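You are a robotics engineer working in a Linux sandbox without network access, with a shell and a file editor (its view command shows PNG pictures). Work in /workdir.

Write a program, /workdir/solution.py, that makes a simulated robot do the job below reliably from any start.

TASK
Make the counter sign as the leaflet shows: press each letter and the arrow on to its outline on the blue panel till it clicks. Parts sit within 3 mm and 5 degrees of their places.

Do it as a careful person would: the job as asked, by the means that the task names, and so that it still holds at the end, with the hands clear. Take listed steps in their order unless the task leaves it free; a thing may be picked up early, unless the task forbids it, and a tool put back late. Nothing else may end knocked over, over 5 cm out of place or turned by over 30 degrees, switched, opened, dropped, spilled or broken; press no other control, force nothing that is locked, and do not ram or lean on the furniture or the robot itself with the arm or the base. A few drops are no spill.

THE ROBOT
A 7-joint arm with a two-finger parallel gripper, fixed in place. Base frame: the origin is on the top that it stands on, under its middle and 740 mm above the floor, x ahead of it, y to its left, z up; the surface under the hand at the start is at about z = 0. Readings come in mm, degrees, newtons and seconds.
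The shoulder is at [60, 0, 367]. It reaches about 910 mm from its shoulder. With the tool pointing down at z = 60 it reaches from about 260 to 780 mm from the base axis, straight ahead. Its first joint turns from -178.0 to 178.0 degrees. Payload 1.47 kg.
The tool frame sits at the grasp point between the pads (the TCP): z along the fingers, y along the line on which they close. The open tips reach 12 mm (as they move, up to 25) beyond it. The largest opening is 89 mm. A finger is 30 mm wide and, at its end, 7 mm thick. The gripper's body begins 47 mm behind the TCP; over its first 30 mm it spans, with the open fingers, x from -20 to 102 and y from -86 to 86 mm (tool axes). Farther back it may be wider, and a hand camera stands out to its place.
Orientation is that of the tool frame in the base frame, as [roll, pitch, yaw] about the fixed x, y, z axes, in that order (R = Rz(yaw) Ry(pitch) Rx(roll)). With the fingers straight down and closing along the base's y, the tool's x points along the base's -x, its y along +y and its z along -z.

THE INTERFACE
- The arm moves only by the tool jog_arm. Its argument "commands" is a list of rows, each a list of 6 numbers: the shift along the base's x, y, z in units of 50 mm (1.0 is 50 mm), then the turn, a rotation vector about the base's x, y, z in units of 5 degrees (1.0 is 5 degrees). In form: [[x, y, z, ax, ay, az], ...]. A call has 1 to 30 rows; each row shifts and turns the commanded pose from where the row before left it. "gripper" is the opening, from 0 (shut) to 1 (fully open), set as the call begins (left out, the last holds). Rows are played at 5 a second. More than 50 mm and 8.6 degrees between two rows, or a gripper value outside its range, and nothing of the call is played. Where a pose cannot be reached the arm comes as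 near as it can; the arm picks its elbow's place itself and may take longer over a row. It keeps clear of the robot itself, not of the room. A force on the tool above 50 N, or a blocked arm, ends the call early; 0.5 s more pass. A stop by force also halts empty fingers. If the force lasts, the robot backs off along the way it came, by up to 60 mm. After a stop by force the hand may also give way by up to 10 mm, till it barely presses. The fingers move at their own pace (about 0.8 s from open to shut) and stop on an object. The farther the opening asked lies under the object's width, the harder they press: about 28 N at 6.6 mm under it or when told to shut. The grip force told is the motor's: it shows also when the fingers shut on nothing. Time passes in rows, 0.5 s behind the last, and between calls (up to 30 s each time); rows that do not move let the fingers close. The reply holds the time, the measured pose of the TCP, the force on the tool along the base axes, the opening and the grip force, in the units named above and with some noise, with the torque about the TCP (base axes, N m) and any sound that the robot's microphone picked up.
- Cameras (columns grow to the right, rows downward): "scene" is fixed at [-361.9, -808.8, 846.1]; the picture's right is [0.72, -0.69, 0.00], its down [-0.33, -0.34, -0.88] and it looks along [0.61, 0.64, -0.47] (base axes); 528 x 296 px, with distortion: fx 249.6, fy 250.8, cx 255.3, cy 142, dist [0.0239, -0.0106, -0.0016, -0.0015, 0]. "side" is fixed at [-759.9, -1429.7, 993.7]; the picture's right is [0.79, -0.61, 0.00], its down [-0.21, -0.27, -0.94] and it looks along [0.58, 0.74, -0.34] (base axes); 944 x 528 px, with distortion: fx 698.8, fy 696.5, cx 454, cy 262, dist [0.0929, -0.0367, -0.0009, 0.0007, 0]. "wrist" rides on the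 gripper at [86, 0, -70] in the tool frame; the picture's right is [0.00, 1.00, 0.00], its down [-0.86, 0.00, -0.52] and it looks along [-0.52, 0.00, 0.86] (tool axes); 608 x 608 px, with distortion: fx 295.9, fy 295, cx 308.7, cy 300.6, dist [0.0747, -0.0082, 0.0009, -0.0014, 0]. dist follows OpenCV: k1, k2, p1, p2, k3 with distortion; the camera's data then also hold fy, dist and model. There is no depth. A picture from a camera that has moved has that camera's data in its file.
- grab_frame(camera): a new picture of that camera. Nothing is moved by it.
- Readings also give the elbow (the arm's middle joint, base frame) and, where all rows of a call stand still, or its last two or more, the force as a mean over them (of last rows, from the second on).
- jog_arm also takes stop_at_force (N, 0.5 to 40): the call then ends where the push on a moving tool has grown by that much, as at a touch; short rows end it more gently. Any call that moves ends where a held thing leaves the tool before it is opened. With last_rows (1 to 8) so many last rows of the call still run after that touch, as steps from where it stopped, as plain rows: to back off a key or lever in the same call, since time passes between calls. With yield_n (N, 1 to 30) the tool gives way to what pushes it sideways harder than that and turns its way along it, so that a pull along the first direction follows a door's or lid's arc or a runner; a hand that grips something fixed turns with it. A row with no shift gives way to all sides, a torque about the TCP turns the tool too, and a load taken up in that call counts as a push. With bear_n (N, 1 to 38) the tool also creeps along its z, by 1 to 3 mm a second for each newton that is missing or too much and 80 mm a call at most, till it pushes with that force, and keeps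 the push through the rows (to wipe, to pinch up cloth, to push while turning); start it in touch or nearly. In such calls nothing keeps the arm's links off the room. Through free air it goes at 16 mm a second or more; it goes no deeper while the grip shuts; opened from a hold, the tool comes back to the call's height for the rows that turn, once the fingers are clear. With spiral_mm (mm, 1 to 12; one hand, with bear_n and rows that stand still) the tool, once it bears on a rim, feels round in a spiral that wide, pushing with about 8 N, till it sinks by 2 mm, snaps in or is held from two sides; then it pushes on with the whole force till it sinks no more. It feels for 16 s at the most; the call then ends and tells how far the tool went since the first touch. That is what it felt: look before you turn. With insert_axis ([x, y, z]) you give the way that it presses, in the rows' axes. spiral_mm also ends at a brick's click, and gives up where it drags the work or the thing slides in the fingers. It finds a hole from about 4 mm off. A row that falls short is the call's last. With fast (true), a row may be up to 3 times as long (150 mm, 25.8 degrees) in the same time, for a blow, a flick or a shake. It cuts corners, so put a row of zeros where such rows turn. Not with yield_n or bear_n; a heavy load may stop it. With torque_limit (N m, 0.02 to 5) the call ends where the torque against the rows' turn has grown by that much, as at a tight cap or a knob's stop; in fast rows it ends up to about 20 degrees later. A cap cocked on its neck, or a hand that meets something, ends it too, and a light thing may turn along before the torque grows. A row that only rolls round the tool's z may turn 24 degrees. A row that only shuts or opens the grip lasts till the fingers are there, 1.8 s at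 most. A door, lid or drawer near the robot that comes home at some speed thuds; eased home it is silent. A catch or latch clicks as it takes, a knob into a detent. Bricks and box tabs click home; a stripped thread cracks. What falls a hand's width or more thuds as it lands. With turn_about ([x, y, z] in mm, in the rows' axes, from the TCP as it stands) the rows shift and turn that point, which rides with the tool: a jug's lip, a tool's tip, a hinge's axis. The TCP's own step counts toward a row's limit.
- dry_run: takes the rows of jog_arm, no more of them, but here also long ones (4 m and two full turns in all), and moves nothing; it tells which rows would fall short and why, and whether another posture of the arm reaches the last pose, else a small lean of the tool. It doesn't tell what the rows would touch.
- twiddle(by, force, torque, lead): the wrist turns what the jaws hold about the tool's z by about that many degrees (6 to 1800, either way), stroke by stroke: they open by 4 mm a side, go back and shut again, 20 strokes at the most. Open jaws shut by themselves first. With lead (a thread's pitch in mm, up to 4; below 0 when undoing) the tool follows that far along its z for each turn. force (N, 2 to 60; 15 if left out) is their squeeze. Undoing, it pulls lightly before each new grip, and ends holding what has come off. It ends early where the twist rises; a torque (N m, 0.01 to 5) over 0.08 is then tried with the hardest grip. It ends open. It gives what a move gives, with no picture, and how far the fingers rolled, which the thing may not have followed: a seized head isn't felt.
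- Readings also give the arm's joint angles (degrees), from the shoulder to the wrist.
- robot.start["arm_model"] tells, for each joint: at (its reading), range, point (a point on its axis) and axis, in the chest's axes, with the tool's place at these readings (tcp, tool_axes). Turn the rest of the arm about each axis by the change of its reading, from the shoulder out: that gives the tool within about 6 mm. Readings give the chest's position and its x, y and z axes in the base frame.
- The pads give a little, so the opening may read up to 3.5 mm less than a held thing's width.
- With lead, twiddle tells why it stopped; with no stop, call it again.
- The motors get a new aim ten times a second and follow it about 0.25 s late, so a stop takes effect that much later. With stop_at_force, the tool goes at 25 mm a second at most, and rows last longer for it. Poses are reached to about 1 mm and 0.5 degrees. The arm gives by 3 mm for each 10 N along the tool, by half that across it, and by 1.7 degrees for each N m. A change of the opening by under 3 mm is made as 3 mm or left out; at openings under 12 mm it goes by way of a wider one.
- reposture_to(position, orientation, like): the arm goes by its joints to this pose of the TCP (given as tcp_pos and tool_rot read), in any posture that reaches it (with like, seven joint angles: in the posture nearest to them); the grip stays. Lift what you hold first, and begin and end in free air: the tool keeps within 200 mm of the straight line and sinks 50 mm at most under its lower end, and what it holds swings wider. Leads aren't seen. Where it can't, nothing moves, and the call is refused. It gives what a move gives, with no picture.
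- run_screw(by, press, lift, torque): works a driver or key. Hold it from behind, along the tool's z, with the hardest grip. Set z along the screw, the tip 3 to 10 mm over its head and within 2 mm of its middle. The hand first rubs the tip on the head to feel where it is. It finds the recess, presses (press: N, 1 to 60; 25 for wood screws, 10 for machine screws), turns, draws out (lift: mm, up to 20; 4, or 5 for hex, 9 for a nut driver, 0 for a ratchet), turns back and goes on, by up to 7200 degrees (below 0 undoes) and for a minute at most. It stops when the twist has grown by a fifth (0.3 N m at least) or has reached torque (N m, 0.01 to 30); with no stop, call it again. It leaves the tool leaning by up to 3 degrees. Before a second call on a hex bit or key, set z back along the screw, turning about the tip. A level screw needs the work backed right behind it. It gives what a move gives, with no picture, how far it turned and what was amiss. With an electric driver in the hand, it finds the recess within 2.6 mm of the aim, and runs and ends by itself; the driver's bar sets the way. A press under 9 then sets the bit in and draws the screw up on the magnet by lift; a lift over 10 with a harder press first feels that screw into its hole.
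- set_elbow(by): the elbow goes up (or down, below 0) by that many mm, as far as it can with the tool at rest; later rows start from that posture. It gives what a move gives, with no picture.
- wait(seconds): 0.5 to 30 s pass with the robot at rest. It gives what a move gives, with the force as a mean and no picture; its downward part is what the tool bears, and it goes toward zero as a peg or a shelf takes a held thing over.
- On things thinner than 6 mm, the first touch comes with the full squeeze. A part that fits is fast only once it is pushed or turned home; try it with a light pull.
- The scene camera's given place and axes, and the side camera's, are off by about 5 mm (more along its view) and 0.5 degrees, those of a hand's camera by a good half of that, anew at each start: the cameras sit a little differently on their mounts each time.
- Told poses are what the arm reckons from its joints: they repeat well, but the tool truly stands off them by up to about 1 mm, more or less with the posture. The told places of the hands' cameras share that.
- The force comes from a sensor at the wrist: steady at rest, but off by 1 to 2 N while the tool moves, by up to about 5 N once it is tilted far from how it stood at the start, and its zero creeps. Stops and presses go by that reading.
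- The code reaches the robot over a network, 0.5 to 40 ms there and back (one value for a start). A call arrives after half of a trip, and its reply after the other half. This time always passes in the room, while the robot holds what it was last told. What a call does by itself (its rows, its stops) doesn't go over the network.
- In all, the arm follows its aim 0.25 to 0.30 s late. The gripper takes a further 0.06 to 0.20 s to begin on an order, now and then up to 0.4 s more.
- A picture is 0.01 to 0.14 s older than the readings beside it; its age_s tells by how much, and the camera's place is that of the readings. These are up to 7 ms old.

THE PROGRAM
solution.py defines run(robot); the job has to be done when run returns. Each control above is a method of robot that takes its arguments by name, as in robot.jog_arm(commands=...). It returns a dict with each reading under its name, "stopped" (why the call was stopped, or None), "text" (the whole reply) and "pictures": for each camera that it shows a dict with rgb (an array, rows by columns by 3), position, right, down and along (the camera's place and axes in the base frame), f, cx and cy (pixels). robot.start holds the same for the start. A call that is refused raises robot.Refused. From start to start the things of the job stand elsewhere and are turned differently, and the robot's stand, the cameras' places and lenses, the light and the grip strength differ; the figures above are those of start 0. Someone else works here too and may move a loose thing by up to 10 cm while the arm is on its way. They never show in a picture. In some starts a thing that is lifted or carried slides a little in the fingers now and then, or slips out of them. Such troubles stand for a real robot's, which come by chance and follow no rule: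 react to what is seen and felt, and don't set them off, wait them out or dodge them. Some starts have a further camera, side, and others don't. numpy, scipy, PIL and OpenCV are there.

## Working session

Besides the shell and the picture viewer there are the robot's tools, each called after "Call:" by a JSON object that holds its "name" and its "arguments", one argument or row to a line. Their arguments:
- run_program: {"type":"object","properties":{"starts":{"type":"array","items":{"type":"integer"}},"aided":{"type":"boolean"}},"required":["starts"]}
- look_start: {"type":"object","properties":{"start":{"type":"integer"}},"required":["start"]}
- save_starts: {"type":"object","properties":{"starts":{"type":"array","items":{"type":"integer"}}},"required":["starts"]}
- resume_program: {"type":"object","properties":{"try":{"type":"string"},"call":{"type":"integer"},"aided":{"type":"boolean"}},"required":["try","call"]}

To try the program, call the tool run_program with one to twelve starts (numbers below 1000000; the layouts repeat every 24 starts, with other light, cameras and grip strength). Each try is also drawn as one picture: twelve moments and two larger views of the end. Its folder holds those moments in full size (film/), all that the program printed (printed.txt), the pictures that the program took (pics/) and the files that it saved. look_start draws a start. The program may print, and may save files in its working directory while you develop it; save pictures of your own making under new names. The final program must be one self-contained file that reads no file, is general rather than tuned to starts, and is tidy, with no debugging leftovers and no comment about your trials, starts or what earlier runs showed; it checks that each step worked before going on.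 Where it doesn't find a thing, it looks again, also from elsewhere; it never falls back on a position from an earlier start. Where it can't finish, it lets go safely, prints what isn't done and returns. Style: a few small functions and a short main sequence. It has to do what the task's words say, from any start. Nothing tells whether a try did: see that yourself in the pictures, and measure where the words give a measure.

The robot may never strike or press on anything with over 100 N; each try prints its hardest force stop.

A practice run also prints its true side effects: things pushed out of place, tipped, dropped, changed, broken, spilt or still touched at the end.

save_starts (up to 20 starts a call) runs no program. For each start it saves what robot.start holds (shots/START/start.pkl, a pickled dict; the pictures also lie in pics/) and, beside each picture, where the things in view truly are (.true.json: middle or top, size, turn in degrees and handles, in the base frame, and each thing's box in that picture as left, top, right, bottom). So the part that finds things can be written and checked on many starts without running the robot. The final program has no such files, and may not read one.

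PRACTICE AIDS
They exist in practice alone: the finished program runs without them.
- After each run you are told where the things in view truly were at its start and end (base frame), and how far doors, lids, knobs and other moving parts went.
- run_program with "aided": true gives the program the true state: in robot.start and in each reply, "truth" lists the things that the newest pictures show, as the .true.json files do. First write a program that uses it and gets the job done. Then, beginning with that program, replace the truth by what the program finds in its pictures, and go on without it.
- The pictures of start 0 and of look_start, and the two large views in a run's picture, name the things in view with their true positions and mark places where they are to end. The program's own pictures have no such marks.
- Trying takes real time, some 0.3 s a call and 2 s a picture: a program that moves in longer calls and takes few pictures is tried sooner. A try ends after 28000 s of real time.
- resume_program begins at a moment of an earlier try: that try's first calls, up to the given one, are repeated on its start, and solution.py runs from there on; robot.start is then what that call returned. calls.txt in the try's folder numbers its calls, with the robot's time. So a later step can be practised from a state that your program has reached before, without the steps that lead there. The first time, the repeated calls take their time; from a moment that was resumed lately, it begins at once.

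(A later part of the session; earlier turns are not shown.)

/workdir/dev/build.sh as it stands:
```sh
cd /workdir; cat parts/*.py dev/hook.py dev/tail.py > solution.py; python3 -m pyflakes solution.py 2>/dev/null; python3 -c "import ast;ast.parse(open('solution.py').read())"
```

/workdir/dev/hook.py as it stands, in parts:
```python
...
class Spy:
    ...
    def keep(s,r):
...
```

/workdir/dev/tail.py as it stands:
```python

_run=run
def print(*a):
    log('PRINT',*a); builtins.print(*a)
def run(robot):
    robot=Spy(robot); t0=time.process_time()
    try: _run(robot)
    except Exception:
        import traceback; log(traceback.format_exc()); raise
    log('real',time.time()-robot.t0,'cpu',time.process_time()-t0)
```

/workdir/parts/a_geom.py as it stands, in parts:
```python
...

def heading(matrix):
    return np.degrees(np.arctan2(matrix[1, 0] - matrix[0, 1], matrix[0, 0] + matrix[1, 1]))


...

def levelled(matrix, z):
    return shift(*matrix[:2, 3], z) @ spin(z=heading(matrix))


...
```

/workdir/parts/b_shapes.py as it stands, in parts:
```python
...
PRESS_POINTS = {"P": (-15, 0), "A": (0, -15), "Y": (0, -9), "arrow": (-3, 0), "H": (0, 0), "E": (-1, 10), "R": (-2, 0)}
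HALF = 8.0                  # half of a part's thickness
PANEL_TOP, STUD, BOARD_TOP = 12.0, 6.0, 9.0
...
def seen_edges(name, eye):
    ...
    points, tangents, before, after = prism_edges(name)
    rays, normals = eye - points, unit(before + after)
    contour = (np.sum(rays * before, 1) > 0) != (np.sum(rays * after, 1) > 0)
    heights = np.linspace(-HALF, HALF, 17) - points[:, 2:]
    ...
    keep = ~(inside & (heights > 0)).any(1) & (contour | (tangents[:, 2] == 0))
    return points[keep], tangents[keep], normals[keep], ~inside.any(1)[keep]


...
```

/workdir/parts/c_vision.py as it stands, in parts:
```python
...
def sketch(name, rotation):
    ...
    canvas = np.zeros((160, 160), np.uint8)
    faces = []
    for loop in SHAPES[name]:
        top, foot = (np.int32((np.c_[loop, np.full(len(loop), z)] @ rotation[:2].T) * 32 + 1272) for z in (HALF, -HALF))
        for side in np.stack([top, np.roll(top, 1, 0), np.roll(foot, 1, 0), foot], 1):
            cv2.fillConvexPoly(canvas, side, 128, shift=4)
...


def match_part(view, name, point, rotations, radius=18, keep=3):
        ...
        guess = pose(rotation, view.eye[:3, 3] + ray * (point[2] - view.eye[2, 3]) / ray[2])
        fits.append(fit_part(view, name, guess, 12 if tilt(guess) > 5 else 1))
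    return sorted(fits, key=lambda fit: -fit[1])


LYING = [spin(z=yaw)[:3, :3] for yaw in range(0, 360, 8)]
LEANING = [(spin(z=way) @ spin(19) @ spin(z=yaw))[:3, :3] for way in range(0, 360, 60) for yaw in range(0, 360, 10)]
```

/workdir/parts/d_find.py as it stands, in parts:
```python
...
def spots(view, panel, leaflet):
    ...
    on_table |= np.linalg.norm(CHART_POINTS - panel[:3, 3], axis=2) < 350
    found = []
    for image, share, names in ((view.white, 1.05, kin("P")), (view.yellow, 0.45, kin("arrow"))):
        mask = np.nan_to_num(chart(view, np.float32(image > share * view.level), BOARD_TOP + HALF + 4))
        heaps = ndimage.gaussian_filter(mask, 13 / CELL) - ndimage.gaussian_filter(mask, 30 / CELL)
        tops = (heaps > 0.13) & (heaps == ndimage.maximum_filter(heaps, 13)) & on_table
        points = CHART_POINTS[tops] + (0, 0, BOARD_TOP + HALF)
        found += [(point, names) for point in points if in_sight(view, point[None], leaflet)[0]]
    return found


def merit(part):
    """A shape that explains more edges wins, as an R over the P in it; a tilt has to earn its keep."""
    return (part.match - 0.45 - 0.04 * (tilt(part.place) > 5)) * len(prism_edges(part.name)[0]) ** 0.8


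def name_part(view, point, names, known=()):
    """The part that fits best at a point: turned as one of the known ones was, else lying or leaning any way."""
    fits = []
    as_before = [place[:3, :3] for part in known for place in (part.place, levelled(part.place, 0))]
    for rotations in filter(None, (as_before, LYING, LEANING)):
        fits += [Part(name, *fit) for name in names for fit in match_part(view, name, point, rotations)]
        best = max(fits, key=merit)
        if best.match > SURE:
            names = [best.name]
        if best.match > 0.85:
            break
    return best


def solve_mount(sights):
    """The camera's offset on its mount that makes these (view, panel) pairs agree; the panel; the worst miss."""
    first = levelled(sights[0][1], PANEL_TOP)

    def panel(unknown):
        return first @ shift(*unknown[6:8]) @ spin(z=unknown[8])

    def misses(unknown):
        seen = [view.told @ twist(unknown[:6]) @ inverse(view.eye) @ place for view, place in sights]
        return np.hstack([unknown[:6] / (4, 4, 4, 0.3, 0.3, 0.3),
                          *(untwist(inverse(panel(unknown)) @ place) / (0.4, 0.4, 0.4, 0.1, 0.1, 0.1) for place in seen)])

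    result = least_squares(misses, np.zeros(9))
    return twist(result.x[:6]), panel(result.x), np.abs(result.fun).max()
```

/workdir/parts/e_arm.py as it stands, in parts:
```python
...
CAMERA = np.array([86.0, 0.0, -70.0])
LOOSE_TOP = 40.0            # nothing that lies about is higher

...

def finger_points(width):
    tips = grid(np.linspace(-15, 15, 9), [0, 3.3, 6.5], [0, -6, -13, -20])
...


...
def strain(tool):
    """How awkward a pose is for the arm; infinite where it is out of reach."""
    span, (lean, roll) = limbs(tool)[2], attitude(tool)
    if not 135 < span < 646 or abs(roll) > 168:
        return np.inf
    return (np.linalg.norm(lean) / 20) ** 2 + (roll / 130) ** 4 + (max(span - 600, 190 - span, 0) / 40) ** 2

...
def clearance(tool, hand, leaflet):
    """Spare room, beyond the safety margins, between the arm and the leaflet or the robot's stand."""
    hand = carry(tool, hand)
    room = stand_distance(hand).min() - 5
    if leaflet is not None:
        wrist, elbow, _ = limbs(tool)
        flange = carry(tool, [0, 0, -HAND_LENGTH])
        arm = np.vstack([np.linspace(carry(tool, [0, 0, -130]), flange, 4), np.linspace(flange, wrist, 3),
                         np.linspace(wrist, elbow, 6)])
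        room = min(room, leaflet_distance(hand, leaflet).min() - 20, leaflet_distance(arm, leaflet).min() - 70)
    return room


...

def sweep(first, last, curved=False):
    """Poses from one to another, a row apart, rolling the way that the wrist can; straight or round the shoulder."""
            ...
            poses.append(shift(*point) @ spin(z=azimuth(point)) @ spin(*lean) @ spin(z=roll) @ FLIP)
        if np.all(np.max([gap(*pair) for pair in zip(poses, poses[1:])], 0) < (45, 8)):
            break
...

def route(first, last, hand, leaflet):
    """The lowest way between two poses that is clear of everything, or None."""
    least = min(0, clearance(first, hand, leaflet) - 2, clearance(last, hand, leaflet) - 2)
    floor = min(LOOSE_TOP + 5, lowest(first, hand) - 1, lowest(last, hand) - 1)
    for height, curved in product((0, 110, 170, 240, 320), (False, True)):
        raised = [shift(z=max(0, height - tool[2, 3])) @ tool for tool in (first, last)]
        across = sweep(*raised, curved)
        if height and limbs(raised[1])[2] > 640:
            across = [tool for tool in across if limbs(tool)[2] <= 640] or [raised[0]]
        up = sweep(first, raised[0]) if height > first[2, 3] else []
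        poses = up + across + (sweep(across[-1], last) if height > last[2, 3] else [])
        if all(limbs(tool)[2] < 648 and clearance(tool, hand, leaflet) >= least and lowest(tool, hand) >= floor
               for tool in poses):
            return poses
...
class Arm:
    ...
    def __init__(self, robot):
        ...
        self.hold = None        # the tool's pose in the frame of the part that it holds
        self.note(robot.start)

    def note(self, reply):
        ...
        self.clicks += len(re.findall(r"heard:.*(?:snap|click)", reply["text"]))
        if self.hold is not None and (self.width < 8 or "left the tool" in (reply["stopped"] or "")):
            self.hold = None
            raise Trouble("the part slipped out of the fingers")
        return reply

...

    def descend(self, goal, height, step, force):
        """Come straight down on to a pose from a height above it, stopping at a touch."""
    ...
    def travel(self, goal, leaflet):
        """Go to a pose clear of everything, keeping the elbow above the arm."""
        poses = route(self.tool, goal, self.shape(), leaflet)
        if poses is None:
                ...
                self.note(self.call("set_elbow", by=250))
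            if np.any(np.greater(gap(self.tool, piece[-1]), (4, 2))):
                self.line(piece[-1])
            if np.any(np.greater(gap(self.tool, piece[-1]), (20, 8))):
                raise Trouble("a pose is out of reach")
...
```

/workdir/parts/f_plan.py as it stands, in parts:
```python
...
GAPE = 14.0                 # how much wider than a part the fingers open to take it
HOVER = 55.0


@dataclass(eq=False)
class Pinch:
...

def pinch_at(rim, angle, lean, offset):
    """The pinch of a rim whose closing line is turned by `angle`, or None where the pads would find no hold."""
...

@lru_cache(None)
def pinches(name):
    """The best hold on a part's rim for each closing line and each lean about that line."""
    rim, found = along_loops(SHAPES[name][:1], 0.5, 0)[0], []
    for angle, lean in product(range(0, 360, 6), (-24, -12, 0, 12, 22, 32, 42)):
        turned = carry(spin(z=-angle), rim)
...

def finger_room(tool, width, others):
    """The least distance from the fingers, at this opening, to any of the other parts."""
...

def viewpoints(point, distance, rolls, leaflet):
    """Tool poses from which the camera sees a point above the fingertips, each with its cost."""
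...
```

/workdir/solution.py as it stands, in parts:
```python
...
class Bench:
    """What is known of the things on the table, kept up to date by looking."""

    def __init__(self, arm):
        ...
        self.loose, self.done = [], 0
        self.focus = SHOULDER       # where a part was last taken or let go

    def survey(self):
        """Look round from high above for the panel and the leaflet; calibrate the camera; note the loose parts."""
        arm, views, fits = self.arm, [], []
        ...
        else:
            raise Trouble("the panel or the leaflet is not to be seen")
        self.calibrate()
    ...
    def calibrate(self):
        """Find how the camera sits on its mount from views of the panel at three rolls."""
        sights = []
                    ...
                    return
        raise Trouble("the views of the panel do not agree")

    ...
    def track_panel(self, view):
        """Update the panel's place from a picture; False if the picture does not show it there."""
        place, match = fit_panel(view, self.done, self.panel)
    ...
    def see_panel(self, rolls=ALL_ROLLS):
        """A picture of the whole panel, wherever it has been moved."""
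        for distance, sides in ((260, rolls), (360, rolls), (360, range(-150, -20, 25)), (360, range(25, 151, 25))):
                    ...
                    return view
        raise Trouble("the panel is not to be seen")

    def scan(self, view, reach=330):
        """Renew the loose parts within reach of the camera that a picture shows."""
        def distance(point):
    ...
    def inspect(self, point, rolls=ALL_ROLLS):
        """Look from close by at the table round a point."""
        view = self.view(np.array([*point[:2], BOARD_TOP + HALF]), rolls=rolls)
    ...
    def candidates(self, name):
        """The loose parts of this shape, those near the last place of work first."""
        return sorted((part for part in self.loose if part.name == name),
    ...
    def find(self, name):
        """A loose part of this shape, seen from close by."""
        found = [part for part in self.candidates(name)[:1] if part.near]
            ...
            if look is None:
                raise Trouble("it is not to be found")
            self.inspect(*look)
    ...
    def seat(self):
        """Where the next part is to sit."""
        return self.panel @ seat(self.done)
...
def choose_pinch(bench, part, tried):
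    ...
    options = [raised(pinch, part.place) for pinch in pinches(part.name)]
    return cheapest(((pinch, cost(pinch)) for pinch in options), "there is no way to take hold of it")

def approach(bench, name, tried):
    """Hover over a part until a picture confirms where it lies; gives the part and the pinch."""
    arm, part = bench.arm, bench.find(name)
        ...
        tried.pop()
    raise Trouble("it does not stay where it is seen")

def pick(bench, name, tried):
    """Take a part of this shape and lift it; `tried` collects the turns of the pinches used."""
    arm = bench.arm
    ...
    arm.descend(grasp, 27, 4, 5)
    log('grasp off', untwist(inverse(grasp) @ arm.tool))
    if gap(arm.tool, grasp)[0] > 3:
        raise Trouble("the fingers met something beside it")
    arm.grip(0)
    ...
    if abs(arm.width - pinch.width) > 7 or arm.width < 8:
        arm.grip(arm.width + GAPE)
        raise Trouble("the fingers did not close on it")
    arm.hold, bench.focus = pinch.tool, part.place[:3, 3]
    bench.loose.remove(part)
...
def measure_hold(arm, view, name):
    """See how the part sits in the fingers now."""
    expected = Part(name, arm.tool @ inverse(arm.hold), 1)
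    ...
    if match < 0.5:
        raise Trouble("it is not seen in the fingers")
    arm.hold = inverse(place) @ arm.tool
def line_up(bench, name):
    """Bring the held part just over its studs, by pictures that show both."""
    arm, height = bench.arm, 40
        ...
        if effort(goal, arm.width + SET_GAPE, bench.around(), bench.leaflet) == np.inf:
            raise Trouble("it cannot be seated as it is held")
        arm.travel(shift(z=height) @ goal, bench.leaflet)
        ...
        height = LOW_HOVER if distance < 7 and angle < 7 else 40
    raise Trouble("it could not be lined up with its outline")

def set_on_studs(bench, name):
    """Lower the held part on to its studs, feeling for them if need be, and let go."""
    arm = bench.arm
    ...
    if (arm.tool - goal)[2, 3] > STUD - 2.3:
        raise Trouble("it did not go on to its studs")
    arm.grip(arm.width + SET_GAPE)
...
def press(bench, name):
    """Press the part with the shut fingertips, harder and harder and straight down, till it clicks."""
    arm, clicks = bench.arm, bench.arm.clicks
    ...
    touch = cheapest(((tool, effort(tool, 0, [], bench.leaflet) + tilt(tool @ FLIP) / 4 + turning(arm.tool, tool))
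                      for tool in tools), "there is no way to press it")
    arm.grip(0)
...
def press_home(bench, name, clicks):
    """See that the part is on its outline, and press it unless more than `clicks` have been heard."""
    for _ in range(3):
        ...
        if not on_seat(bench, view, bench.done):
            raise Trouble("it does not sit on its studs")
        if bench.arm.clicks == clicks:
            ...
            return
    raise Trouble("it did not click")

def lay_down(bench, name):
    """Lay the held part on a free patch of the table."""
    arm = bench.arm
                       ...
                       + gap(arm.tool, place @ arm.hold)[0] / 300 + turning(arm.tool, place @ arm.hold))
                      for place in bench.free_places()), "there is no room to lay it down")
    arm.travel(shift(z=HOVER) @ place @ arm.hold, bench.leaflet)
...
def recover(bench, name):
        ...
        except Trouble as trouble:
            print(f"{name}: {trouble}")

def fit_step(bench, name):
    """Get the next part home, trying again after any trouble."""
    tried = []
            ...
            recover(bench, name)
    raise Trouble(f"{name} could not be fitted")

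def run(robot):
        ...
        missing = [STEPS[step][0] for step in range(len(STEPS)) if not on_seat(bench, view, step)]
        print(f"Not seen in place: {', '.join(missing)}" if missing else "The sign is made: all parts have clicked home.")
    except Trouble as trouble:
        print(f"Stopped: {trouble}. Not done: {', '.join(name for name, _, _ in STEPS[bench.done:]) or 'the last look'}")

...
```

View /tmp/m.png

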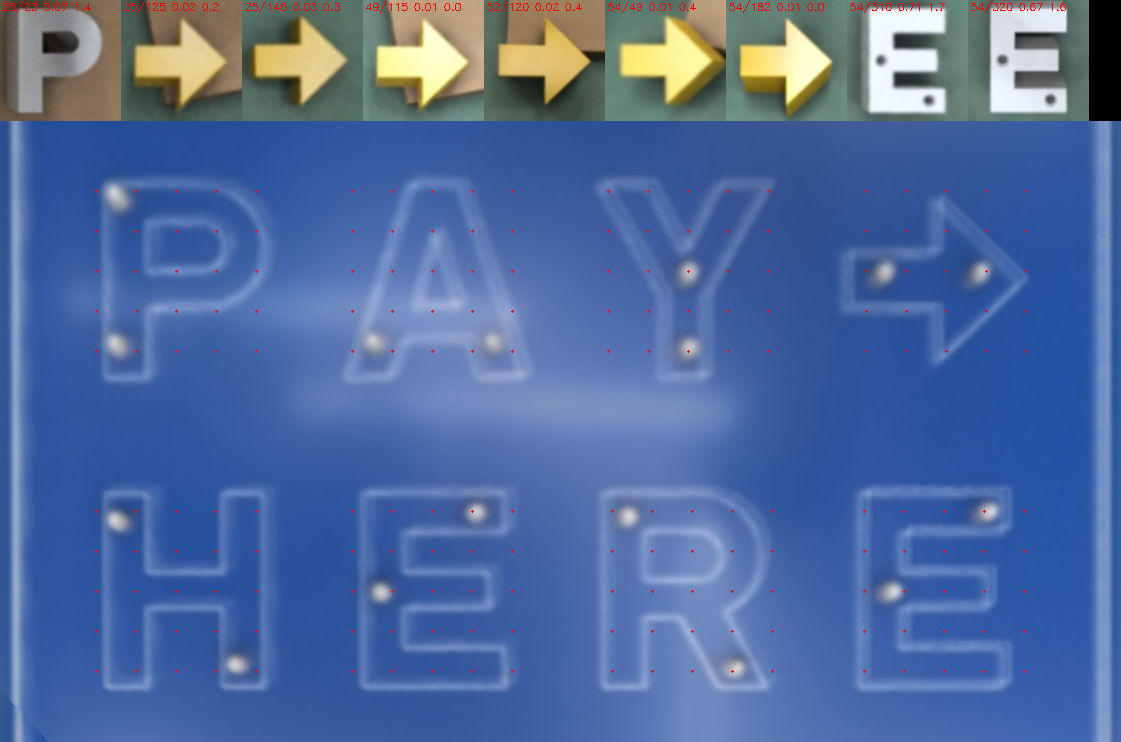

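```bash
cd /workdir && python3 - <<'E'
def sub(path,a,b,cnt=1):
    s=open(path).read(); assert a in s,(path,a); open(path,'w').write(s.replace(a,b,cnt))
a='parts/a_geom.py'
sub(a,'''def levelled(matrix, z):''','''def slant(matrix):
    """The tilt of a flat thing, whichever side is up."""
    return min(tilt(matrix), 180 - tilt(matrix))


def levelled(matrix, z):''')
b='parts/b_shapes.py'
sub(b,'''HALF = 8.0 ''','''# The half turn that brings a part's back up and leaves its shape as it was, where there is one.
SYMMETRY = {"A": spin(y=180), "Y": spin(y=180), "H": spin(y=180), "E": spin(180), "arrow": spin(180)}
HALF = 8.0 ''')
sub(b,'''    rays, normals = eye - points, unit(before + after)
''','''    side = (1, 1, np.sign(eye[2]))
    rays, normals = eye * side - points, unit(before + after)
''')
sub(b,"    return points[keep], tangents[keep]","    return points[keep] * side, tangents[keep]")
sub(b,'''@lru_cache(None)
def prism_edges(name):''','''def corners(name):
    return np.array([(x, y, z) for x, y in SHAPES[name][0] for z in (-HALF, HALF)])


@lru_cache(None)
def prism_edges(name):''')

c='parts/c_vision.py'
sub(c,'''    faces = []
    for loop in SHAPES[name]:
        top, foot = (np.int32((np.c_[loop, np.full(len(loop), z)] @ rotation[:2].T) * 32 + 1272) for z in (HALF, -HALF))
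''','''    faces, near = [], np.copysign(HALF, rotation[2, 2])
    for loop in SHAPES[name]:
        top, foot = (np.int32((np.c_[loop, np.full(len(loop), z)] @ rotation[:2].T) * 32 + 1272) for z in (near, -near))
''')
sub(c,"12 if tilt(guess) > 5 else 1","12 if slant(guess) > 5 else 1")
sub(c,'''LYING = [''','''def read_face(view, name, place):
    """Of the flat side that a part shows: how blue it is, how many sockets it has, and whether it is the back."""
    side = np.copysign(HALF, carry(inverse(place), view.eye[:3, 3])[2])
    ink, blue, hand = (view.flatten(image, place @ shift(z=side), 30, 0.5) for image in (view.ink, view.blue, view.hand))
    depth = depth_in(name, np.mgrid[-30:30.1:0.5, -30:30.1:0.5].T)
    inside = (depth > 4) & ~ndimage.binary_dilation(~ndimage.binary_opening(hand < 0.5, iterations=0 + 1) & False)
    return ink, blue, inside


LYING = [''')
s=open(c).read(); i=s.index("def read_face"); 
s=s[:i]+'''def read_face(view, name, place):
    """Of the flat side that a part turns to the camera: how blue it is, its sockets, and whether it is the back."""
    side = np.copysign(HALF, carry(inverse(place), view.eye[:3, 3])[2])
    ink, blue = (view.flatten(image, place @ shift(z=side), 30, 0.5) for image in (view.ink, view.blue))
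    inside = (depth_in(name, np.mgrid[-30:30.1:0.5, -30:30.1:0.5].T) > 4) & np.isfinite(ink)
    ink = np.nan_to_num(ink)
    filled = cv2.morphologyEx(ink, cv2.MORPH_CLOSE, cv2.getStructuringElement(cv2.MORPH_ELLIPSE, (15, 15)))
    pits = (1 - ink / (filled + 1)) * inside
    sockets = np.sum((pits > 0.25) & (pits == ndimage.maximum_filter(pits, 31)))
    return blue[inside].mean() if inside.any() else 1, sockets, side < 0


def tipped(tilts, ways, yaws):
    """Rotations at these tilts, with so many directions of tilt and so many turns of the part."""
    return [(spin(z=360 * way / ways) @ spin(angle) @ spin(z=360 * yaw / yaws))[:3, :3]
            for angle, way, yaw in product(tilts, range(ways), range(yaws))]


LYING, LEANING = tipped([0], 1, 45), tipped([19], 6, 36)
OVERTURNED = tipped([180], 1, 45) + tipped([161], 6, 36)
STEEP = tipped([42, 138], 12, 30) + tipped([65, 90, 115], 24, 30)
'''
open(c,'w').write(s)

d='parts/d_find.py'
s=open(d).read(); i=s.index("def merit"); j=s.index("def solve_mount")
s=s[:i]+'''def merit(part):
    """A shape that explains more edges wins, as an R over the P in it; a tilt has to earn its keep."""
    doubt = np.interp(slant(part.place), [4, 6, 30, 40], [0, 0.04, 0.04, 0.1])
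    return (part.match - 0.45 - doubt) * len(prism_edges(part.name)[0]) ** 0.8


def solid_part(view, name, place, match):
    """The part that a fit stands for: printed outlines are none, and a side with sockets is the back."""
    blue, sockets, back = read_face(view, name, place)
    if sockets == (0 if back else 2) and name in SYMMETRY:
        place = place @ SYMMETRY[name]
    return Part(name, place, match if blue < 0.3 else 0)


def name_part(view, point, names, known=(), wanted=None):
    """The part that fits best at a point: turned as a known one was, lying or leaning, or the wanted one any way."""
    as_before = [part.place[:3, :3] for part in known]
    as_before += [max(LYING + OVERTURNED[:45], key=lambda flat: np.sum(flat * turn)) for turn in as_before]
    fits = []
    for rotations in filter(None, (as_before, LYING, LEANING)):
        fits += [solid_part(view, name, *fit) for name in names for fit in match_part(view, name, point, rotations)]
        best = max(fits, key=merit)
        if best.match > SURE:
            names = [best.name]
        if best.match > 0.85:
            break
    for rotations in (OVERTURNED, STEEP):
        if wanted and max(fits, key=merit).match < SURE:
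            fits += [solid_part(view, wanted, *fit) for fit in match_part(view, wanted, point, rotations, keep=8)]
    return max(fits, key=merit)


'''+s[j:]
open(d,'w').write(s)

e='parts/e_arm.py'
sub(e,'''    if not 135 < span < 646 or abs(roll) > 168:
        return np.inf
    return (np.linalg.norm(lean) / 20) ** 2 + (roll / 130) ** 4 + (max(span - 600, 190 - span, 0) / 40) ** 2''',
'''    if not 140 < span < 646 or abs(roll) > 168:
        return np.inf
    return (np.linalg.norm(lean) / 20) ** 2 + (roll / 130) ** 4 + max((span - 600) / 40, (190 - span) / 18, 0) ** 2''')
sub(e,'''    """Spare room, beyond the safety margins, between the arm and the leaflet or the robot's stand."""
    hand = carry(tool, hand)
    room = stand_distance(hand).min() - 5
    if leaflet is not None:
        wrist, elbow, _ = limbs(tool)
        flange = carry(tool, [0, 0, -HAND_LENGTH])
        arm = np.vstack([np.linspace(carry(tool, [0, 0, -130]), flange, 4), np.linspace(flange, wrist, 3),
                         np.linspace(wrist, elbow, 6)])
        room = min(room, leaflet_distance(hand, leaflet).min() - 20, leaflet_distance(arm, leaflet).min() - 70)
    return room
''','''    """Spare room, beyond the safety margins, between the arm and the leaflet, the robot's stand or the table."""
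    hand, flange, (wrist, elbow, _) = carry(tool, hand), carry(tool, [0, 0, -HAND_LENGTH]), limbs(tool)
    arm = np.vstack([np.linspace(carry(tool, [0, 0, -130]), flange, 4), np.linspace(flange, wrist, 3),
                     np.linspace(wrist, elbow, 6)])
    return min(stand_distance(hand).min() - 5, wrist[2] - 100,
               leaflet_distance(hand, leaflet).min() - 20, leaflet_distance(arm, leaflet).min() - 70)
''')
sub(e,"LOOSE_TOP = 40.0            # nothing that lies about is higher","CARRY = 42.0                # a height that clears all that lies about")
sub(e,"def sweep(first, last, curved=False):","def sweep(first, last, stride, curved=False):")
sub(e,"< (45, 8)):","< (stride, 8)):")
sub(e,"def route(first, last, hand, leaflet):","def route(first, last, hand, leaflet, stride):")
sub(e,"    floor = min(LOOSE_TOP + 5, lowest(first, hand) - 1, lowest(last, hand) - 1)\n","    floor = min(CARRY, lowest(first, hand), lowest(last, hand)) - 3\n    tightest = min(170, limbs(first)[2], limbs(last)[2]) - 12\n")
sub(e,"sweep(*raised, curved)","sweep(*raised, stride, curved)")
sub(e,"sweep(first, raised[0])","sweep(first, raised[0], stride)")
sub(e,"sweep(across[-1], last)","sweep(across[-1], last, stride)")
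sub(e,'''        if all(limbs(tool)[2] < 648 and clearance(tool, hand, leaflet) >= least and lowest(tool, hand) >= floor
               for tool in poses):''','''        if all(tightest < limbs(tool)[2] < 648 and clearance(tool, hand, leaflet) >= least
               and lowest(tool, hand) >= floor for tool in poses):''')
sub(e,"product((0, 110, 170, 240, 320), (False, True))","product((0, 80, 120, 170, 240, 320), (False, True))")
sub(e,"route(self.tool, goal, self.shape(), leaflet)","route(self.tool, goal, self.shape(), leaflet, 45 if self.hold is None else 30)")
sub(e,'''    def descend(self''','''    def rise(self, height):
        """Go straight up till all of the hand and its load is at least this high."""
        self.line(shift(z=max(0, height - lowest(self.tool, self.shape()))) @ self.tool, 14)

    def descend(self''')

f='parts/f_plan.py'
sub(f,"(-24, -12, 0, 12, 22, 32, 42)","(-34, -24, -12, 0, 12, 22, 32, 42, 52, STEEPEST)")
sub(f,"HOVER = 55.0\n","HOVER = 55.0\nSTEEPEST = 62               # lean of the fingers that leaves the hand clear of the table\nMIRROR_Z, MIRROR_Y = np.diag([1, 1, -1, 1]), np.diag([1, -1, 1, 1])\n")
s=open(f).read(); i=s.index("def finger_room"); j=s.index("def viewpoints")
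s=s[:i]+'''def holds_for(part):
    """The pinches from a part's upper side, each moved up as far as keeps the fingertips off the table."""
    for pinch in pinches(part.name):
        tool = pinch.tool if tilt(part.place) < 90 else MIRROR_Z @ pinch.tool @ MIRROR_Y
        short = 3 - min(lowest(part.place @ tool, finger_points(pinch.width + gape)) for gape in (0, GAPE))
        lift = np.clip(short, 0, 4.5)
        yield Pinch(shift(z=np.copysign(lift, tool[2, 3] - tool[2, 2] * 99)) @ tool, pinch.width, pinch.cost + 0.3 * lift, pinch.turn)


def hand_room(tool, width, others, panel):
    """The least distance from the hand, at this opening, to the panel or any of the other parts."""
    fingers, body = carry(tool, finger_points(width)), carry(tool, BODY)
    room = box_distance(carry(inverse(panel), fingers), (*-PANEL_HALF, -50), (*PANEL_HALF, -2)).min()
    for other in others:
        local, apart = carry(inverse(other.place), fingers), body - other.place[:3, 3]
        room = min(room, np.maximum(-depth_in(other.name, local), np.abs(local[:, 2]) - HALF).min(),
                   np.maximum(np.hypot(*apart[:, :2].T) - 45, apart[:, 2] - 20).min())
    return room


def seated_parts(panel, step):
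    """What stands on the panel beside a step's place: the parts before it, and studs where the later ones go."""
    return [Part(STEPS[other][0], panel @ seat(other) @ shift(z=0 if other < step else STUD - 2 * HALF - 2), 1)
            for other in range(len(STEPS)) if other != step]


def effort(tool, width, others, panel, leaflet):
    """The cost of coming down to a pose with the fingers among other parts; infinite where it can't be done."""
    above, hand = shift(z=HOVER) @ tool, hand_points(width)
    cost = max(strain(tool), strain(above))
    if cost == np.inf or lowest(tool, BODY) < 20 or lowest(tool, hand) < 2:
        return np.inf
    room, spare = hand_room(tool, width, others, panel), min(clearance(at, hand, leaflet) for at in (tool, above))
    if room < 1 or spare < -12:
        return np.inf
    return cost + (max(5 - room, 0) / 2) ** 2 + (max(10 - spare, 0) / 10) ** 2


'''+s[j:]
s=s.replace('''    for pinch in pinches(part.name):
        tool = pinch.tool if tilt(part.place) < 90 else MIRROR_Z @ pinch.tool @ MIRROR_Y
        short = 3 - min(lowest(part.place @ tool, finger_points(pinch.width + gape)) for gape in (0, GAPE))
        lift = np.clip(short, 0, 4.5)
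        yield Pinch(shift(z=np.copysign(lift, tool[2, 3] - tool[2, 2] * 99)) @ tool, pinch.width, pinch.cost + 0.3 * lift, pinch.turn)
''','''    found = []
    for pinch in pinches(part.name):
        upper, back = (np.eye(4), np.eye(4)) if tilt(part.place) < 90 else (MIRROR_Z, MIRROR_Y)
        tool = part.place @ upper @ pinch.tool @ back
        lift = np.clip(3 - min(lowest(tool, finger_points(pinch.width + gape)) for gape in (0, GAPE)), 0, 4.5)
        found.append(Pinch(upper @ shift(z=lift) @ pinch.tool @ back, pinch.width, pinch.cost + 0.3 * lift, pinch.turn))
    return found
''')
s=s.replace("def hand_room","def hand_room").replace('''def pinch_at(rim''','''def pinch_at(rim''')
open(f,'w').write(s)
sub('parts/e_arm.py',"def finger_points(width):","@lru_cache(999)\ndef finger_points(width):")
E
sed -n '/^class Bench/,/^# ----.*the work/p' parts/g_job.py | grep -n "def "
```

```text
4:    def __init__(self, arm):
9:    def survey(self):
30:    def calibrate(self):
44:    def view(self, point, distance=240, rolls=ALL_ROLLS):
56:    def track_panel(self, view):
64:    def see_panel(self, rolls=ALL_ROLLS):
74:    def scan(self, view, reach=330):
76:        def distance(point):
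79:        def plain(point):
82:        def taken(point):
97:    def inspect(self, point, rolls=ALL_ROLLS):
103:    def candidates(self, name):
108:    def places_to_look(self, name):
116:    def find(self, name):
128:    def seat(self):
132:    def around(self, part=None):
136:    def free_places(self):
```

```bash
cd /workdir && cat > parts/g_job.py <<'E'
# ---------------------------------------------------------------- the bench and what lies on it

SURVEYS = [(24, (72, 24, -24, -72)), (10, (-96, -48, 0, 48, 96))]       # lean, and azimuths
ALL_ROLLS = range(-150, 151, 25)
RIM = np.array([(0, 0, 0), (30, 0, 0), (-30, 0, 0), (0, 30, 0), (0, -30, 0)])
NEAR = 330.0                # the camera sees a part well from within this distance


class Bench:
    """What is known of the things on the table, kept up to date by looking."""

    def __init__(self, arm):
        self.arm, self.panel, self.leaflet, self.bare = arm, None, None, None
        self.loose, self.done = [], 0
        self.focus = SHOULDER   # where a part was last taken or let go
        self.viewed = []        # the last poses that pictures were taken from

    def survey(self):
        """Look round from high above for the panel and the leaflet; calibrate the camera; note the loose parts."""
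        arm, views, fits = self.arm, [], []
        arm.line(shift(z=380 - arm.tool[2, 3]) @ arm.tool, 40)
        for lean, azimuths in SURVEYS:
            for way in sorted(azimuths, reverse=azimuth(arm.tool[:3, 3]) > 0):
                arm.reposture(tool_pose(carry(shift(SHOULDER[0]) @ spin(z=way), [460, 0, 380]), 0, lean))
                views.append(arm.look())
                fits.append(search_panel(views[-1], self.done))
            self.panel, match = max(fits, key=lambda fit: fit[1])
            self.leaflet, score = search_leaflet(views, self.panel)
            if match > LIKELY and score > 2.1:
                break
        else:
            raise Trouble("the panel or the leaflet is not to be seen")
        surveyed = self.panel
        self.calibrate()
        for view in views:
            view.eye = view.told @ arm.mount
            self.scan(view, 650)
        self.bare, self.leaflet = bare_table(views), search_leaflet(views, surveyed)[0]

    def calibrate(self):
        """Find how the camera sits on its mount from views of the panel at three rolls."""
        sights = []
        for rolls in 3 * [range(-130, -69, 15), range(-30, 31, 15), range(70, 131, 15)]:
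            view = self.see_panel(rolls)
            sights = [*sights[-2:], (view, fit_panel(view, self.done, self.panel, (10, 10, 10, 2, 2, 5))[0])]
            if len(sights) == 3:
                mount, panel, miss = solve_mount(sights)
                log('mount', untwist(mount), miss)
                if miss < 4:
                    self.arm.mount, self.panel = mount, panel
                    return
        raise Trouble("the views of the panel do not agree")

    def view(self, point, distance=240, rolls=ALL_ROLLS):
        """A picture of a point from a handy side not used lately, or None if the camera can't get there."""
        arm = self.arm
        for far in (distance, distance + 80, distance + 160):
            options = [(tool, cost + turning(arm.tool, tool) + 2 * sum(close(tool, old, 70, 40) for old in self.viewed))
                       for tool, cost in viewpoints(point, far, rolls, self.leaflet)]
            if options:
                if arm.hold is None and arm.width < OPEN - 5:
                    arm.grip(OPEN)
                arm.travel(cheapest(options, "no view"), self.leaflet)
                self.viewed.append(arm.tool)
                return arm.look()
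        return None

    def track_panel(self, view):
        """Update the panel's place from a picture; False if the picture does not show it there."""
        place, match = fit_panel(view, self.done, self.panel)
        log('panel', untwist(place), match)
        if match > LIKELY:
            self.panel = levelled(place, place[2, 3])
        return match > LIKELY

    def see_panel(self, rolls=ALL_ROLLS):
        """A picture of the whole panel, wherever it has been moved."""
        for distance, sides in ((260, rolls), (360, rolls), (360, ALL_ROLLS), (360, ALL_ROLLS)):
            view = self.view(self.panel[:3, 3], distance, sides)
            if view is not None:
                self.panel = max((self.panel, LIKELY), search_panel(view, self.done), key=lambda fit: fit[1])[0]
                if self.track_panel(view):
                    return view
        raise Trouble("the panel is not to be seen")

    def scan(self, view, reach, wanted=None):
        """Renew the loose parts within reach of the camera that a picture shows."""
        def distance(point):
            return np.linalg.norm(point - view.eye[:3, 3])

        def plain(point):
            return distance(point) < reach and in_sight(view, point + RIM, self.leaflet).all()

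        def taken(point):
            parts = [part.place for part in self.loose] + [self.panel @ seat(step) for step in range(self.done)]
            return any(np.linalg.norm((place[:3, 3] - point)[:2]) < 33 for place in parts)

        shown = [part for part in self.loose if plain(part.place[:3, 3])]
        self.loose = [part for part in self.loose if part not in shown]
        looks = [(part.place[:3, 3], kin(part.name), [part]) for part in shown]
        for point, names, known in looks + [(*spot, []) for spot in spots(view, self.panel, self.leaflet)]:
            if distance(point) < reach and not taken(point):
                part = name_part(view, point, names, known, wanted if plain(point) else None)
                part.near = distance(point) < NEAR and plain(part.place[:3, 3]) and part.match > LIKELY
                log('  scan', part.name, untwist(part.place), round(tilt(part.place)), round(part.match, 2), part.near, len(known))
                if part.match > (LIKELY if known else 0.45) and not taken(part.place[:3, 3]):
                    self.loose.append(part)

    def inspect(self, point, wanted):
        """Look from close by at the table round a point."""
        view = self.view(np.array([*point[:2], BOARD_TOP + HALF]))
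        if view is not None:
            self.scan(view, NEAR, wanted)

    def candidates(self, name):
        """The loose parts of this shape, those near the last place of work first."""
        return sorted((part for part in self.loose if part.name == name),
                      key=lambda part: np.linalg.norm(part.place[:3, 3] - self.focus) + 1000 * (part.match < LIKELY))

    def places_to_look(self, name):
        for _ in range(2):
            yield from (part.place[:3, 3] for part in self.candidates(name))
            yield from (self.focus, self.focus, self.panel[:3, 3])
            yield from (part.place[:3, 3] for part in list(self.loose) if not part.near)
            for radius, way in product((250, 420), range(0, 360, 45)):
                yield carry(self.panel @ spin(z=way), [radius, 0, 0])

    def find(self, name):
        """A loose part of this shape, seen from close by."""
        found, places = [part for part in self.candidates(name)[:1] if part.near], self.places_to_look(name)
        while not found:
            point = next(places, None)
            if point is None:
                raise Trouble("it is not to be found")
            self.inspect(point, name)
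            found = [part for part in self.candidates(name) if part.near]
        return found[0]

    def seat(self):
        """Where the next part is to sit."""
        return self.panel @ seat(self.done)

    def effort(self, tool, width, spared=None):
        """The cost of coming down to a pose among all that is on the bench, but for one part."""
        others = [part for part in self.loose if part is not spared] + seated_parts(self.panel, self.done)
        return effort(tool, width, others, self.panel, self.leaflet)

    def free_points(self):
        """Points on the bare table where a part can be laid down and comfortably picked up again, near ones first."""
        points = CHART_POINTS[::8, ::8][ndimage.distance_transform_edt(self.bare > 0.5)[::8, ::8] * CELL > 70]
        radii = np.linalg.norm((points - SHOULDER)[:, :2], axis=1)
        beside = box_distance(carry(inverse(self.panel), points), (*-PANEL_HALF, -50), (*PANEL_HALF, 50))
        points = points[(radii > 300) & (radii < 620) & (beside > 70) & (leaflet_distance(points, self.leaflet) > 150)]
        points = [point for point in points if all(np.linalg.norm(part.place[:3, 3] - point) > 90 for part in self.loose)]
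        return sorted(points, key=lambda point: np.linalg.norm(point - self.arm.tool[:3, 3]))


# ---------------------------------------------------------------- the work

SET_GAPE = 7.0              # how much the fingers open to let go
HIGH_HOVER, LOW_HOVER = CARRY - PANEL_TOP, STUD + 4
GIVE = np.array([0.15, 0.15, 0.3])      # of the arm, in mm a newton


def choose_pinch(bench, part, tried):
    """The best pinch for taking a part: one that can also seat it or, if its back is up, turn it over."""
    def cost(pinch):
        taking = bench.effort(part.place @ pinch.tool, pinch.width + GAPE, part)
        if taking == np.inf:
            return taking
        if tilt(part.place) > 90:
            onward = 0 if slant(pinch.tool) > STEEPEST - 1 else 25
        else:
            onward = min(bench.effort(bench.seat() @ pinch.tool, pinch.width + SET_GAPE, part) + 0.5 * pinch.cost, 7)
        repeats = sum(abs(wrap(pinch.turn - turn)) < 20 for turn in tried)
        return taking + pinch.cost + onward + 2 * repeats + turning(bench.arm.tool, part.place @ pinch.tool)

    return cheapest(((pinch, cost(pinch)) for pinch in holds_for(part)), "there is no way to take hold of it")


def topple(bench, part):
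    """Push a part that stands on its edge over on to its back."""
    arm, facing = bench.arm, unit(part.place[:3, 2] * (1, 1, 0))
    top = (*part.place[:2, 3], carry(part.place, corners(part.name))[:, 2].max() - 10)
    before, behind = shift(*32 * facing), shift(*-10 * facing)
    tool = cheapest(((tool, cost + bench.effort(before @ tool, 0) + bench.effort(behind @ tool, 0, part)
                      + 10 * abs(tool[:3, 0] @ facing)) for tool, cost in pokes(top)), "there is no way to lay it flat")
    arm.grip(0)
    arm.travel(shift(z=30) @ before @ tool, bench.leaflet)
    if not arm.descend(before @ tool, 27, 4, 4):
        arm.line(behind @ tool, 4, stop_at_force=4)
    arm.line(shift(z=30) @ arm.tool)


def approach(bench, name, tried):
    """Hover over a part until a picture confirms where it lies; gives the part and the pinch."""
    arm, seen = bench.arm, None
    for _ in range(8):
        part = bench.find(name)
        bench.focus = part.place[:3, 3]
        if slant(part.place) > 70:
            topple(bench, part)
            raise Trouble("it stood on its edge")
        pinch = choose_pinch(bench, part, tried)
        log('pinch', pinch.turn, slant(pinch.tool), pinch.width, pinch.cost, attitude(part.place @ pinch.tool))
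        above = shift(z=HOVER) @ part.place @ pinch.tool
        tried.append(pinch.turn)
        if seen is not None and close(arm.tool, above, 15, 9):
            return part, pinch
        arm.travel(above, bench.leaflet)
        tried.pop()
        arm.grip(max(pinch.width + GAPE, 62))
        seen = name_part(arm.look(), part.place[:3, 3], kin(name), [part])
        log('hover', seen.name, untwist(seen.place), round(tilt(seen.place)), seen.match, *gap(seen.place, part.place))
        if seen.name == name and seen.match > LIKELY:
            part.place = seen.place
        else:
            part.near, seen = False, None
    raise Trouble("it does not stay where it is seen")


def pick(bench, name, tried):
    """Take a part of this shape and lift it; `tried` collects the turns of the pinches used."""
    arm = bench.arm
    part, pinch = approach(bench, name, tried)
    grasp = part.place @ pinch.tool
    if not arm.reaches(grasp):
        raise Trouble("it is out of reach")
    arm.line(shift(z=30) @ grasp, gripper=(pinch.width + GAPE) / OPEN)
    arm.grip(pinch.width + GAPE)
    if arm.descend(grasp, 27, 4, 5):
        arm.line(shift(z=1) @ arm.tool)
    log('grasp off', untwist(inverse(grasp) @ arm.tool))
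    if not close(arm.tool, grasp, 7, 5):
        raise Trouble("the fingers met something beside it")
    arm.grip(0)
    log('width', arm.width, pinch.width)
    if abs(arm.width - pinch.width) > 7 or arm.width < 8:
        arm.grip(max(arm.width, pinch.width) + SET_GAPE)
        raise Trouble("the fingers did not close on it")
    arm.hold = inverse(part.place) @ arm.tool
    bench.loose.remove(part)
    arm.rise(CARRY)


def measure_hold(arm, view, name):
    """See how the part sits in the fingers now."""
    expected = Part(name, arm.tool @ inverse(arm.hold), 1)
    place, match = fit_part(view, name, expected.place, 6)
    if match < SURE:
        part = name_part(view, expected.place[:3, 3], [name], [expected])
        place, match = max((place, match + 0.05), (part.place, part.match), key=lambda fit: fit[1])
    log('held', untwist(inverse(expected.place) @ place), match)
    if match < 0.5:
        raise Trouble("it is not seen in the fingers")
    arm.hold = inverse(place) @ arm.tool


def line_up(bench, name):
    """Bring the held part just over its studs, by pictures that show both."""
    arm, height = bench.arm, HIGH_HOVER
    for _ in range(8):
        goal = bench.seat() @ arm.hold
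        if bench.effort(goal, arm.width + SET_GAPE) == np.inf:
            raise Trouble("it cannot be seated as it is held")
        arm.travel(shift(z=height) @ goal, bench.leaflet)
        view = arm.look()
        measure_hold(arm, view, name)
        if not bench.track_panel(view):
            arm.rise(CARRY)
            bench.see_panel()
        log('lineup', height, *gap(goal, bench.seat() @ arm.hold))
        if height == LOW_HOVER and close(goal, bench.seat() @ arm.hold, 2, 2):
            return
        height = LOW_HOVER if close(goal, bench.seat() @ arm.hold, 7, 7) else HIGH_HOVER
        if height == HIGH_HOVER:
            arm.rise(CARRY - 2)
    raise Trouble("it could not be lined up with its outline")


def set_on_studs(bench, name):
    """Lower the held part on to its studs, feeling for them if need be, and let go."""
    arm = bench.arm
    line_up(bench, name)
    goal = bench.seat() @ arm.hold
    arm.line(shift(z=LOW_HOVER - 1) @ goal)
    arm.descend(shift(z=-1.5) @ goal, LOW_HOVER, 1.5, 8)
    log('set', untwist(inverse(bench.seat()) @ arm.tool @ inverse(arm.hold)))
    if (arm.tool - goal)[2, 3] > STUD - 2.3:
        arm.play(3 * [arm.tool], bear_n=9, spiral_mm=3, insert_axis=[0, 0, -1])
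        log('spiral', untwist(inverse(bench.seat()) @ arm.tool @ inverse(arm.hold)))
    if (arm.tool - goal)[2, 3] > STUD - 2.3:
        raise Trouble("it did not go on to its studs")
    arm.grip(arm.width + SET_GAPE)
    arm.line(shift(z=HOVER) @ arm.tool)


def on_seat(bench, view, step):
    """Whether a picture shows a step's part on its outline, face up."""
    name, place = STEPS[step][0], bench.panel @ seat(step)
    part = solid_part(view, name, *fit_part(view, name, place, 3))
    x, y, z, *turns = untwist(inverse(place) @ part.place)
    log('offset', step, untwist(inverse(place) @ part.place), part.match)
    return part.match > 0.45 and np.hypot(x, y) < 3 and z < 5 and np.linalg.norm(turns) < 6


def press(bench, name):
    """Press the part with the shut fingertips, harder and harder and straight down, till it clicks."""
    arm, clicks = bench.arm, bench.arm.clicks
    touch = cheapest(((tool, cost + effort(tool, 0, [], bench.panel, bench.leaflet) + turning(arm.tool, tool))
                      for tool, cost in pokes(carry(bench.seat(), [*PRESS_POINTS[name], HALF]))),
                     "there is no way to press it")
    arm.grip(0)
    arm.travel(shift(z=25) @ touch, bench.leaflet)
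    arm.descend(shift(z=-1) @ touch, 22, 3, 5)
    log('touch', untwist(inverse(touch) @ arm.tool), tilt(touch @ FLIP))
    for _ in range(20):
        if arm.clicks > clicks or abs((arm.tool - touch)[2, 3]) > 5:
            break
        step = GIVE * (*arm.force[:2], -np.clip(45 - arm.force[2], 2.5, 8))
        if arm.play([shift(*step * share) @ arm.tool for share in (0.5, 1)]):
            break
    log('pressed', untwist(inverse(touch) @ arm.tool), arm.force, arm.clicks - clicks)
    arm.line(shift(z=HOVER + 10) @ arm.tool)


def press_home(bench, name, clicks):
    """See that the part is on its outline, and press it unless more than `clicks` have been heard."""
    for _ in range(3):
        bench.arm.grip(OPEN)
        view = bench.arm.look()
        if not bench.track_panel(view):
            view = bench.see_panel()
        if not on_seat(bench, view, bench.done):
            raise Trouble("it does not sit on its studs")
        if bench.arm.clicks == clicks:
            press(bench, name)
        if bench.arm.clicks > clicks:
            return
    raise Trouble("it did not click")


def resting_ways(name, hold):
    """How a held part may be left on the table, with costs: flat or, if its back is up, tipped to fall face up."""
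    angles = [0] if hold[2, 2] < 0 else [55, 65, 75, 85, -55, -65, -75, -85, 180]
    for angle, yaw in product(angles, range(0, 360, 30)):
        place = spin(z=yaw) @ spin(*angle * unit(hold[:3, 1] * (1, 1, 0)))
        yield shift(z=-lowest(place, corners(name))) @ place, (angle / 30) ** 2


def lay_down(bench, name):
    """Lay the held part on a free patch of the table."""
    arm = bench.arm
    tools = ((shift(*point) @ place @ arm.hold, cost)
             for point, (place, cost) in product(bench.free_points()[:60:2], resting_ways(name, arm.hold)))
    goal = cheapest(((tool, cost + bench.effort(tool, arm.width + GAPE) + gap(arm.tool, tool)[0] / 300
                      + turning(arm.tool, tool)) for tool, cost in tools), "there is no room to lay it down")
    log('lay', untwist(goal @ inverse(arm.hold)), tilt(goal @ inverse(arm.hold)), attitude(goal))
    arm.travel(shift(z=CARRY) @ goal, bench.leaflet)
    arm.descend(shift(z=-4) @ goal, CARRY, 4, 4)
    let_go(bench)


def let_go(bench):
    bench.focus = carry(bench.arm.tool @ inverse(bench.arm.hold), [0, 0, 0])
    bench.arm.grip(bench.arm.width + GAPE)


def recover(bench, name):
    """After trouble: lay down what the hand holds, lift the hand clear, and see how things lie there."""
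    arm = bench.arm
    bench.focus = carry(arm.tool, [0, 0, 15]) if arm.tool[2, 3] < 150 or arm.slipped else bench.focus
    for tries_left in (3, 2, 1, 0):
        try:
            if arm.hold is not None and tries_left > 1:
                arm.rise(CARRY)
                lay_down(bench, name)
            elif arm.hold is not None:
                arm.line(shift(z=-lowest(arm.tool, arm.shape())) @ arm.tool, 4, stop_at_force=4)
                let_go(bench)
            arm.rise(CARRY + 20)
            return bench.inspect(bench.focus, name)
        except Trouble as trouble:
            print(f"{name}: {trouble}")


def fit_step(bench, name):
    """Get the next part home, trying again after any trouble."""
    tried, bench.viewed = [], []
    for _ in range(12):
        try:
            pick(bench, name, tried)
            clicks = bench.arm.clicks
            set_on_studs(bench, name)
            return press_home(bench, name, clicks)
        except Trouble as trouble:
            print(f"{name}: {trouble}")
            recover(bench, name)
    raise Trouble(f"{name} could not be fitted")


def run(robot):
    bench = Bench(Arm(robot))
    try:
        bench.survey()
        for name, _, _ in STEPS:
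            fit_step(bench, name)
            bench.done += 1
        view = bench.see_panel()
        missing = [STEPS[step][0] for step in range(len(STEPS)) if not on_seat(bench, view, step)]
        print(f"Not seen in place: {', '.join(missing)}" if missing else "The sign is made: all parts have clicked home.")
    except Trouble as trouble:
        print(f"Stopped: {trouble}. Not done: {', '.join(name for name, _, _ in STEPS[bench.done:]) or 'the last look'}")
E
python3 - <<'E'
def sub(path,a,b,cnt=1):
    s=open(path).read(); assert a in s,(path,a); open(path,'w').write(s.replace(a,b,cnt))
sub('/workdir/parts/a_geom.py','''def heading(matrix):''','''def close(first, second, distance, angle):
    return bool(np.all(np.less(gap(first, second), (distance, angle))))


def heading(matrix):''')
e='/workdir/parts/e_arm.py'
sub(e,"if np.any(np.greater(gap(self.tool, piece[-1]), (4, 2))):","if not close(self.tool, piece[-1], 4, 2):")
sub(e,"if np.any(np.greater(gap(self.tool, piece[-1]), (20, 8))):","if not close(self.tool, piece[-1], 20, 8):")
sub(e,"if np.all(np.max([gap(*pair) for pair in zip(poses, poses[1:])], 0) < (stride, 8)):","if all(close(*pair, stride, 8) for pair in zip(poses, poses[1:])):")
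sub('/workdir/parts/f_plan.py','''def viewpoints(''','''def pokes(point):
    """Tool poses that put the end of the shut fingers on a point, each with the cost of its lean."""
    for roll, lean in product(range(-160, 161, 10), (-20, -12, -6, 0, 6, 12, 20, 30)):
        tool = tool_pose(point, roll, lean)
        tips = carry(tool, finger_points(0))
        end = tips[tips[:, 2] < tips[:, 2].min() + 0.5].mean(0)
        yield shift(*(point - end)) @ tool, np.abs(tool[2, :2]) @ (25, 12)


def viewpoints(''')
g='/workdir/parts/g_job.py'
# the hand itself remembers where a part was last let go
sub(g,'''    let_go(bench)


def let_go(bench):
    bench.focus = carry(bench.arm.tool @ inverse(bench.arm.hold), [0, 0, 0])
    bench.arm.grip(bench.arm.width + GAPE)
''','''    arm.grip(arm.width + GAPE)
''')
sub(g,"                let_go(bench)\n","                arm.grip(arm.width + GAPE)\n")
sub(g,"    bench.focus = carry(arm.tool, [0, 0, 15]) if arm.tool[2, 3] < 150 or arm.slipped else bench.focus\n","")
sub(g,"        self.focus = SHOULDER   # where a part was last taken or let go\n","")
sub(g,"        bench.focus = part.place[:3, 3]\n","        arm.focus = part.place[:3, 3]\n")
s=open(g).read().replace("bench.focus","arm.focus").replace("self.focus","self.arm.focus"); open(g,'w').write(s)
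sub(e,"        self.note(robot.start)\n","        self.focus = SHOULDER   # where the part in work was last known to be\n        self.note(robot.start)\n")
sub(e,'''        if self.hold is not None and (self.width < 8 or "left the tool" in (reply["stopped"] or "")):
            self.hold = None
            raise Trouble("the part slipped out of the fingers")
''','''        if self.hold is not None:
            self.focus = (self.tool @ inverse(self.hold))[:3, 3]
            if self.width < 8 or "left the tool" in (reply["stopped"] or ""):
                self.hold = None
                raise Trouble("the part slipped out of the fingers")
''')
E
cd /workdir; sh dev/build.sh; grep -n "LOOSE_TOP\|raised(" solution.py
```

```text
(no output)
```

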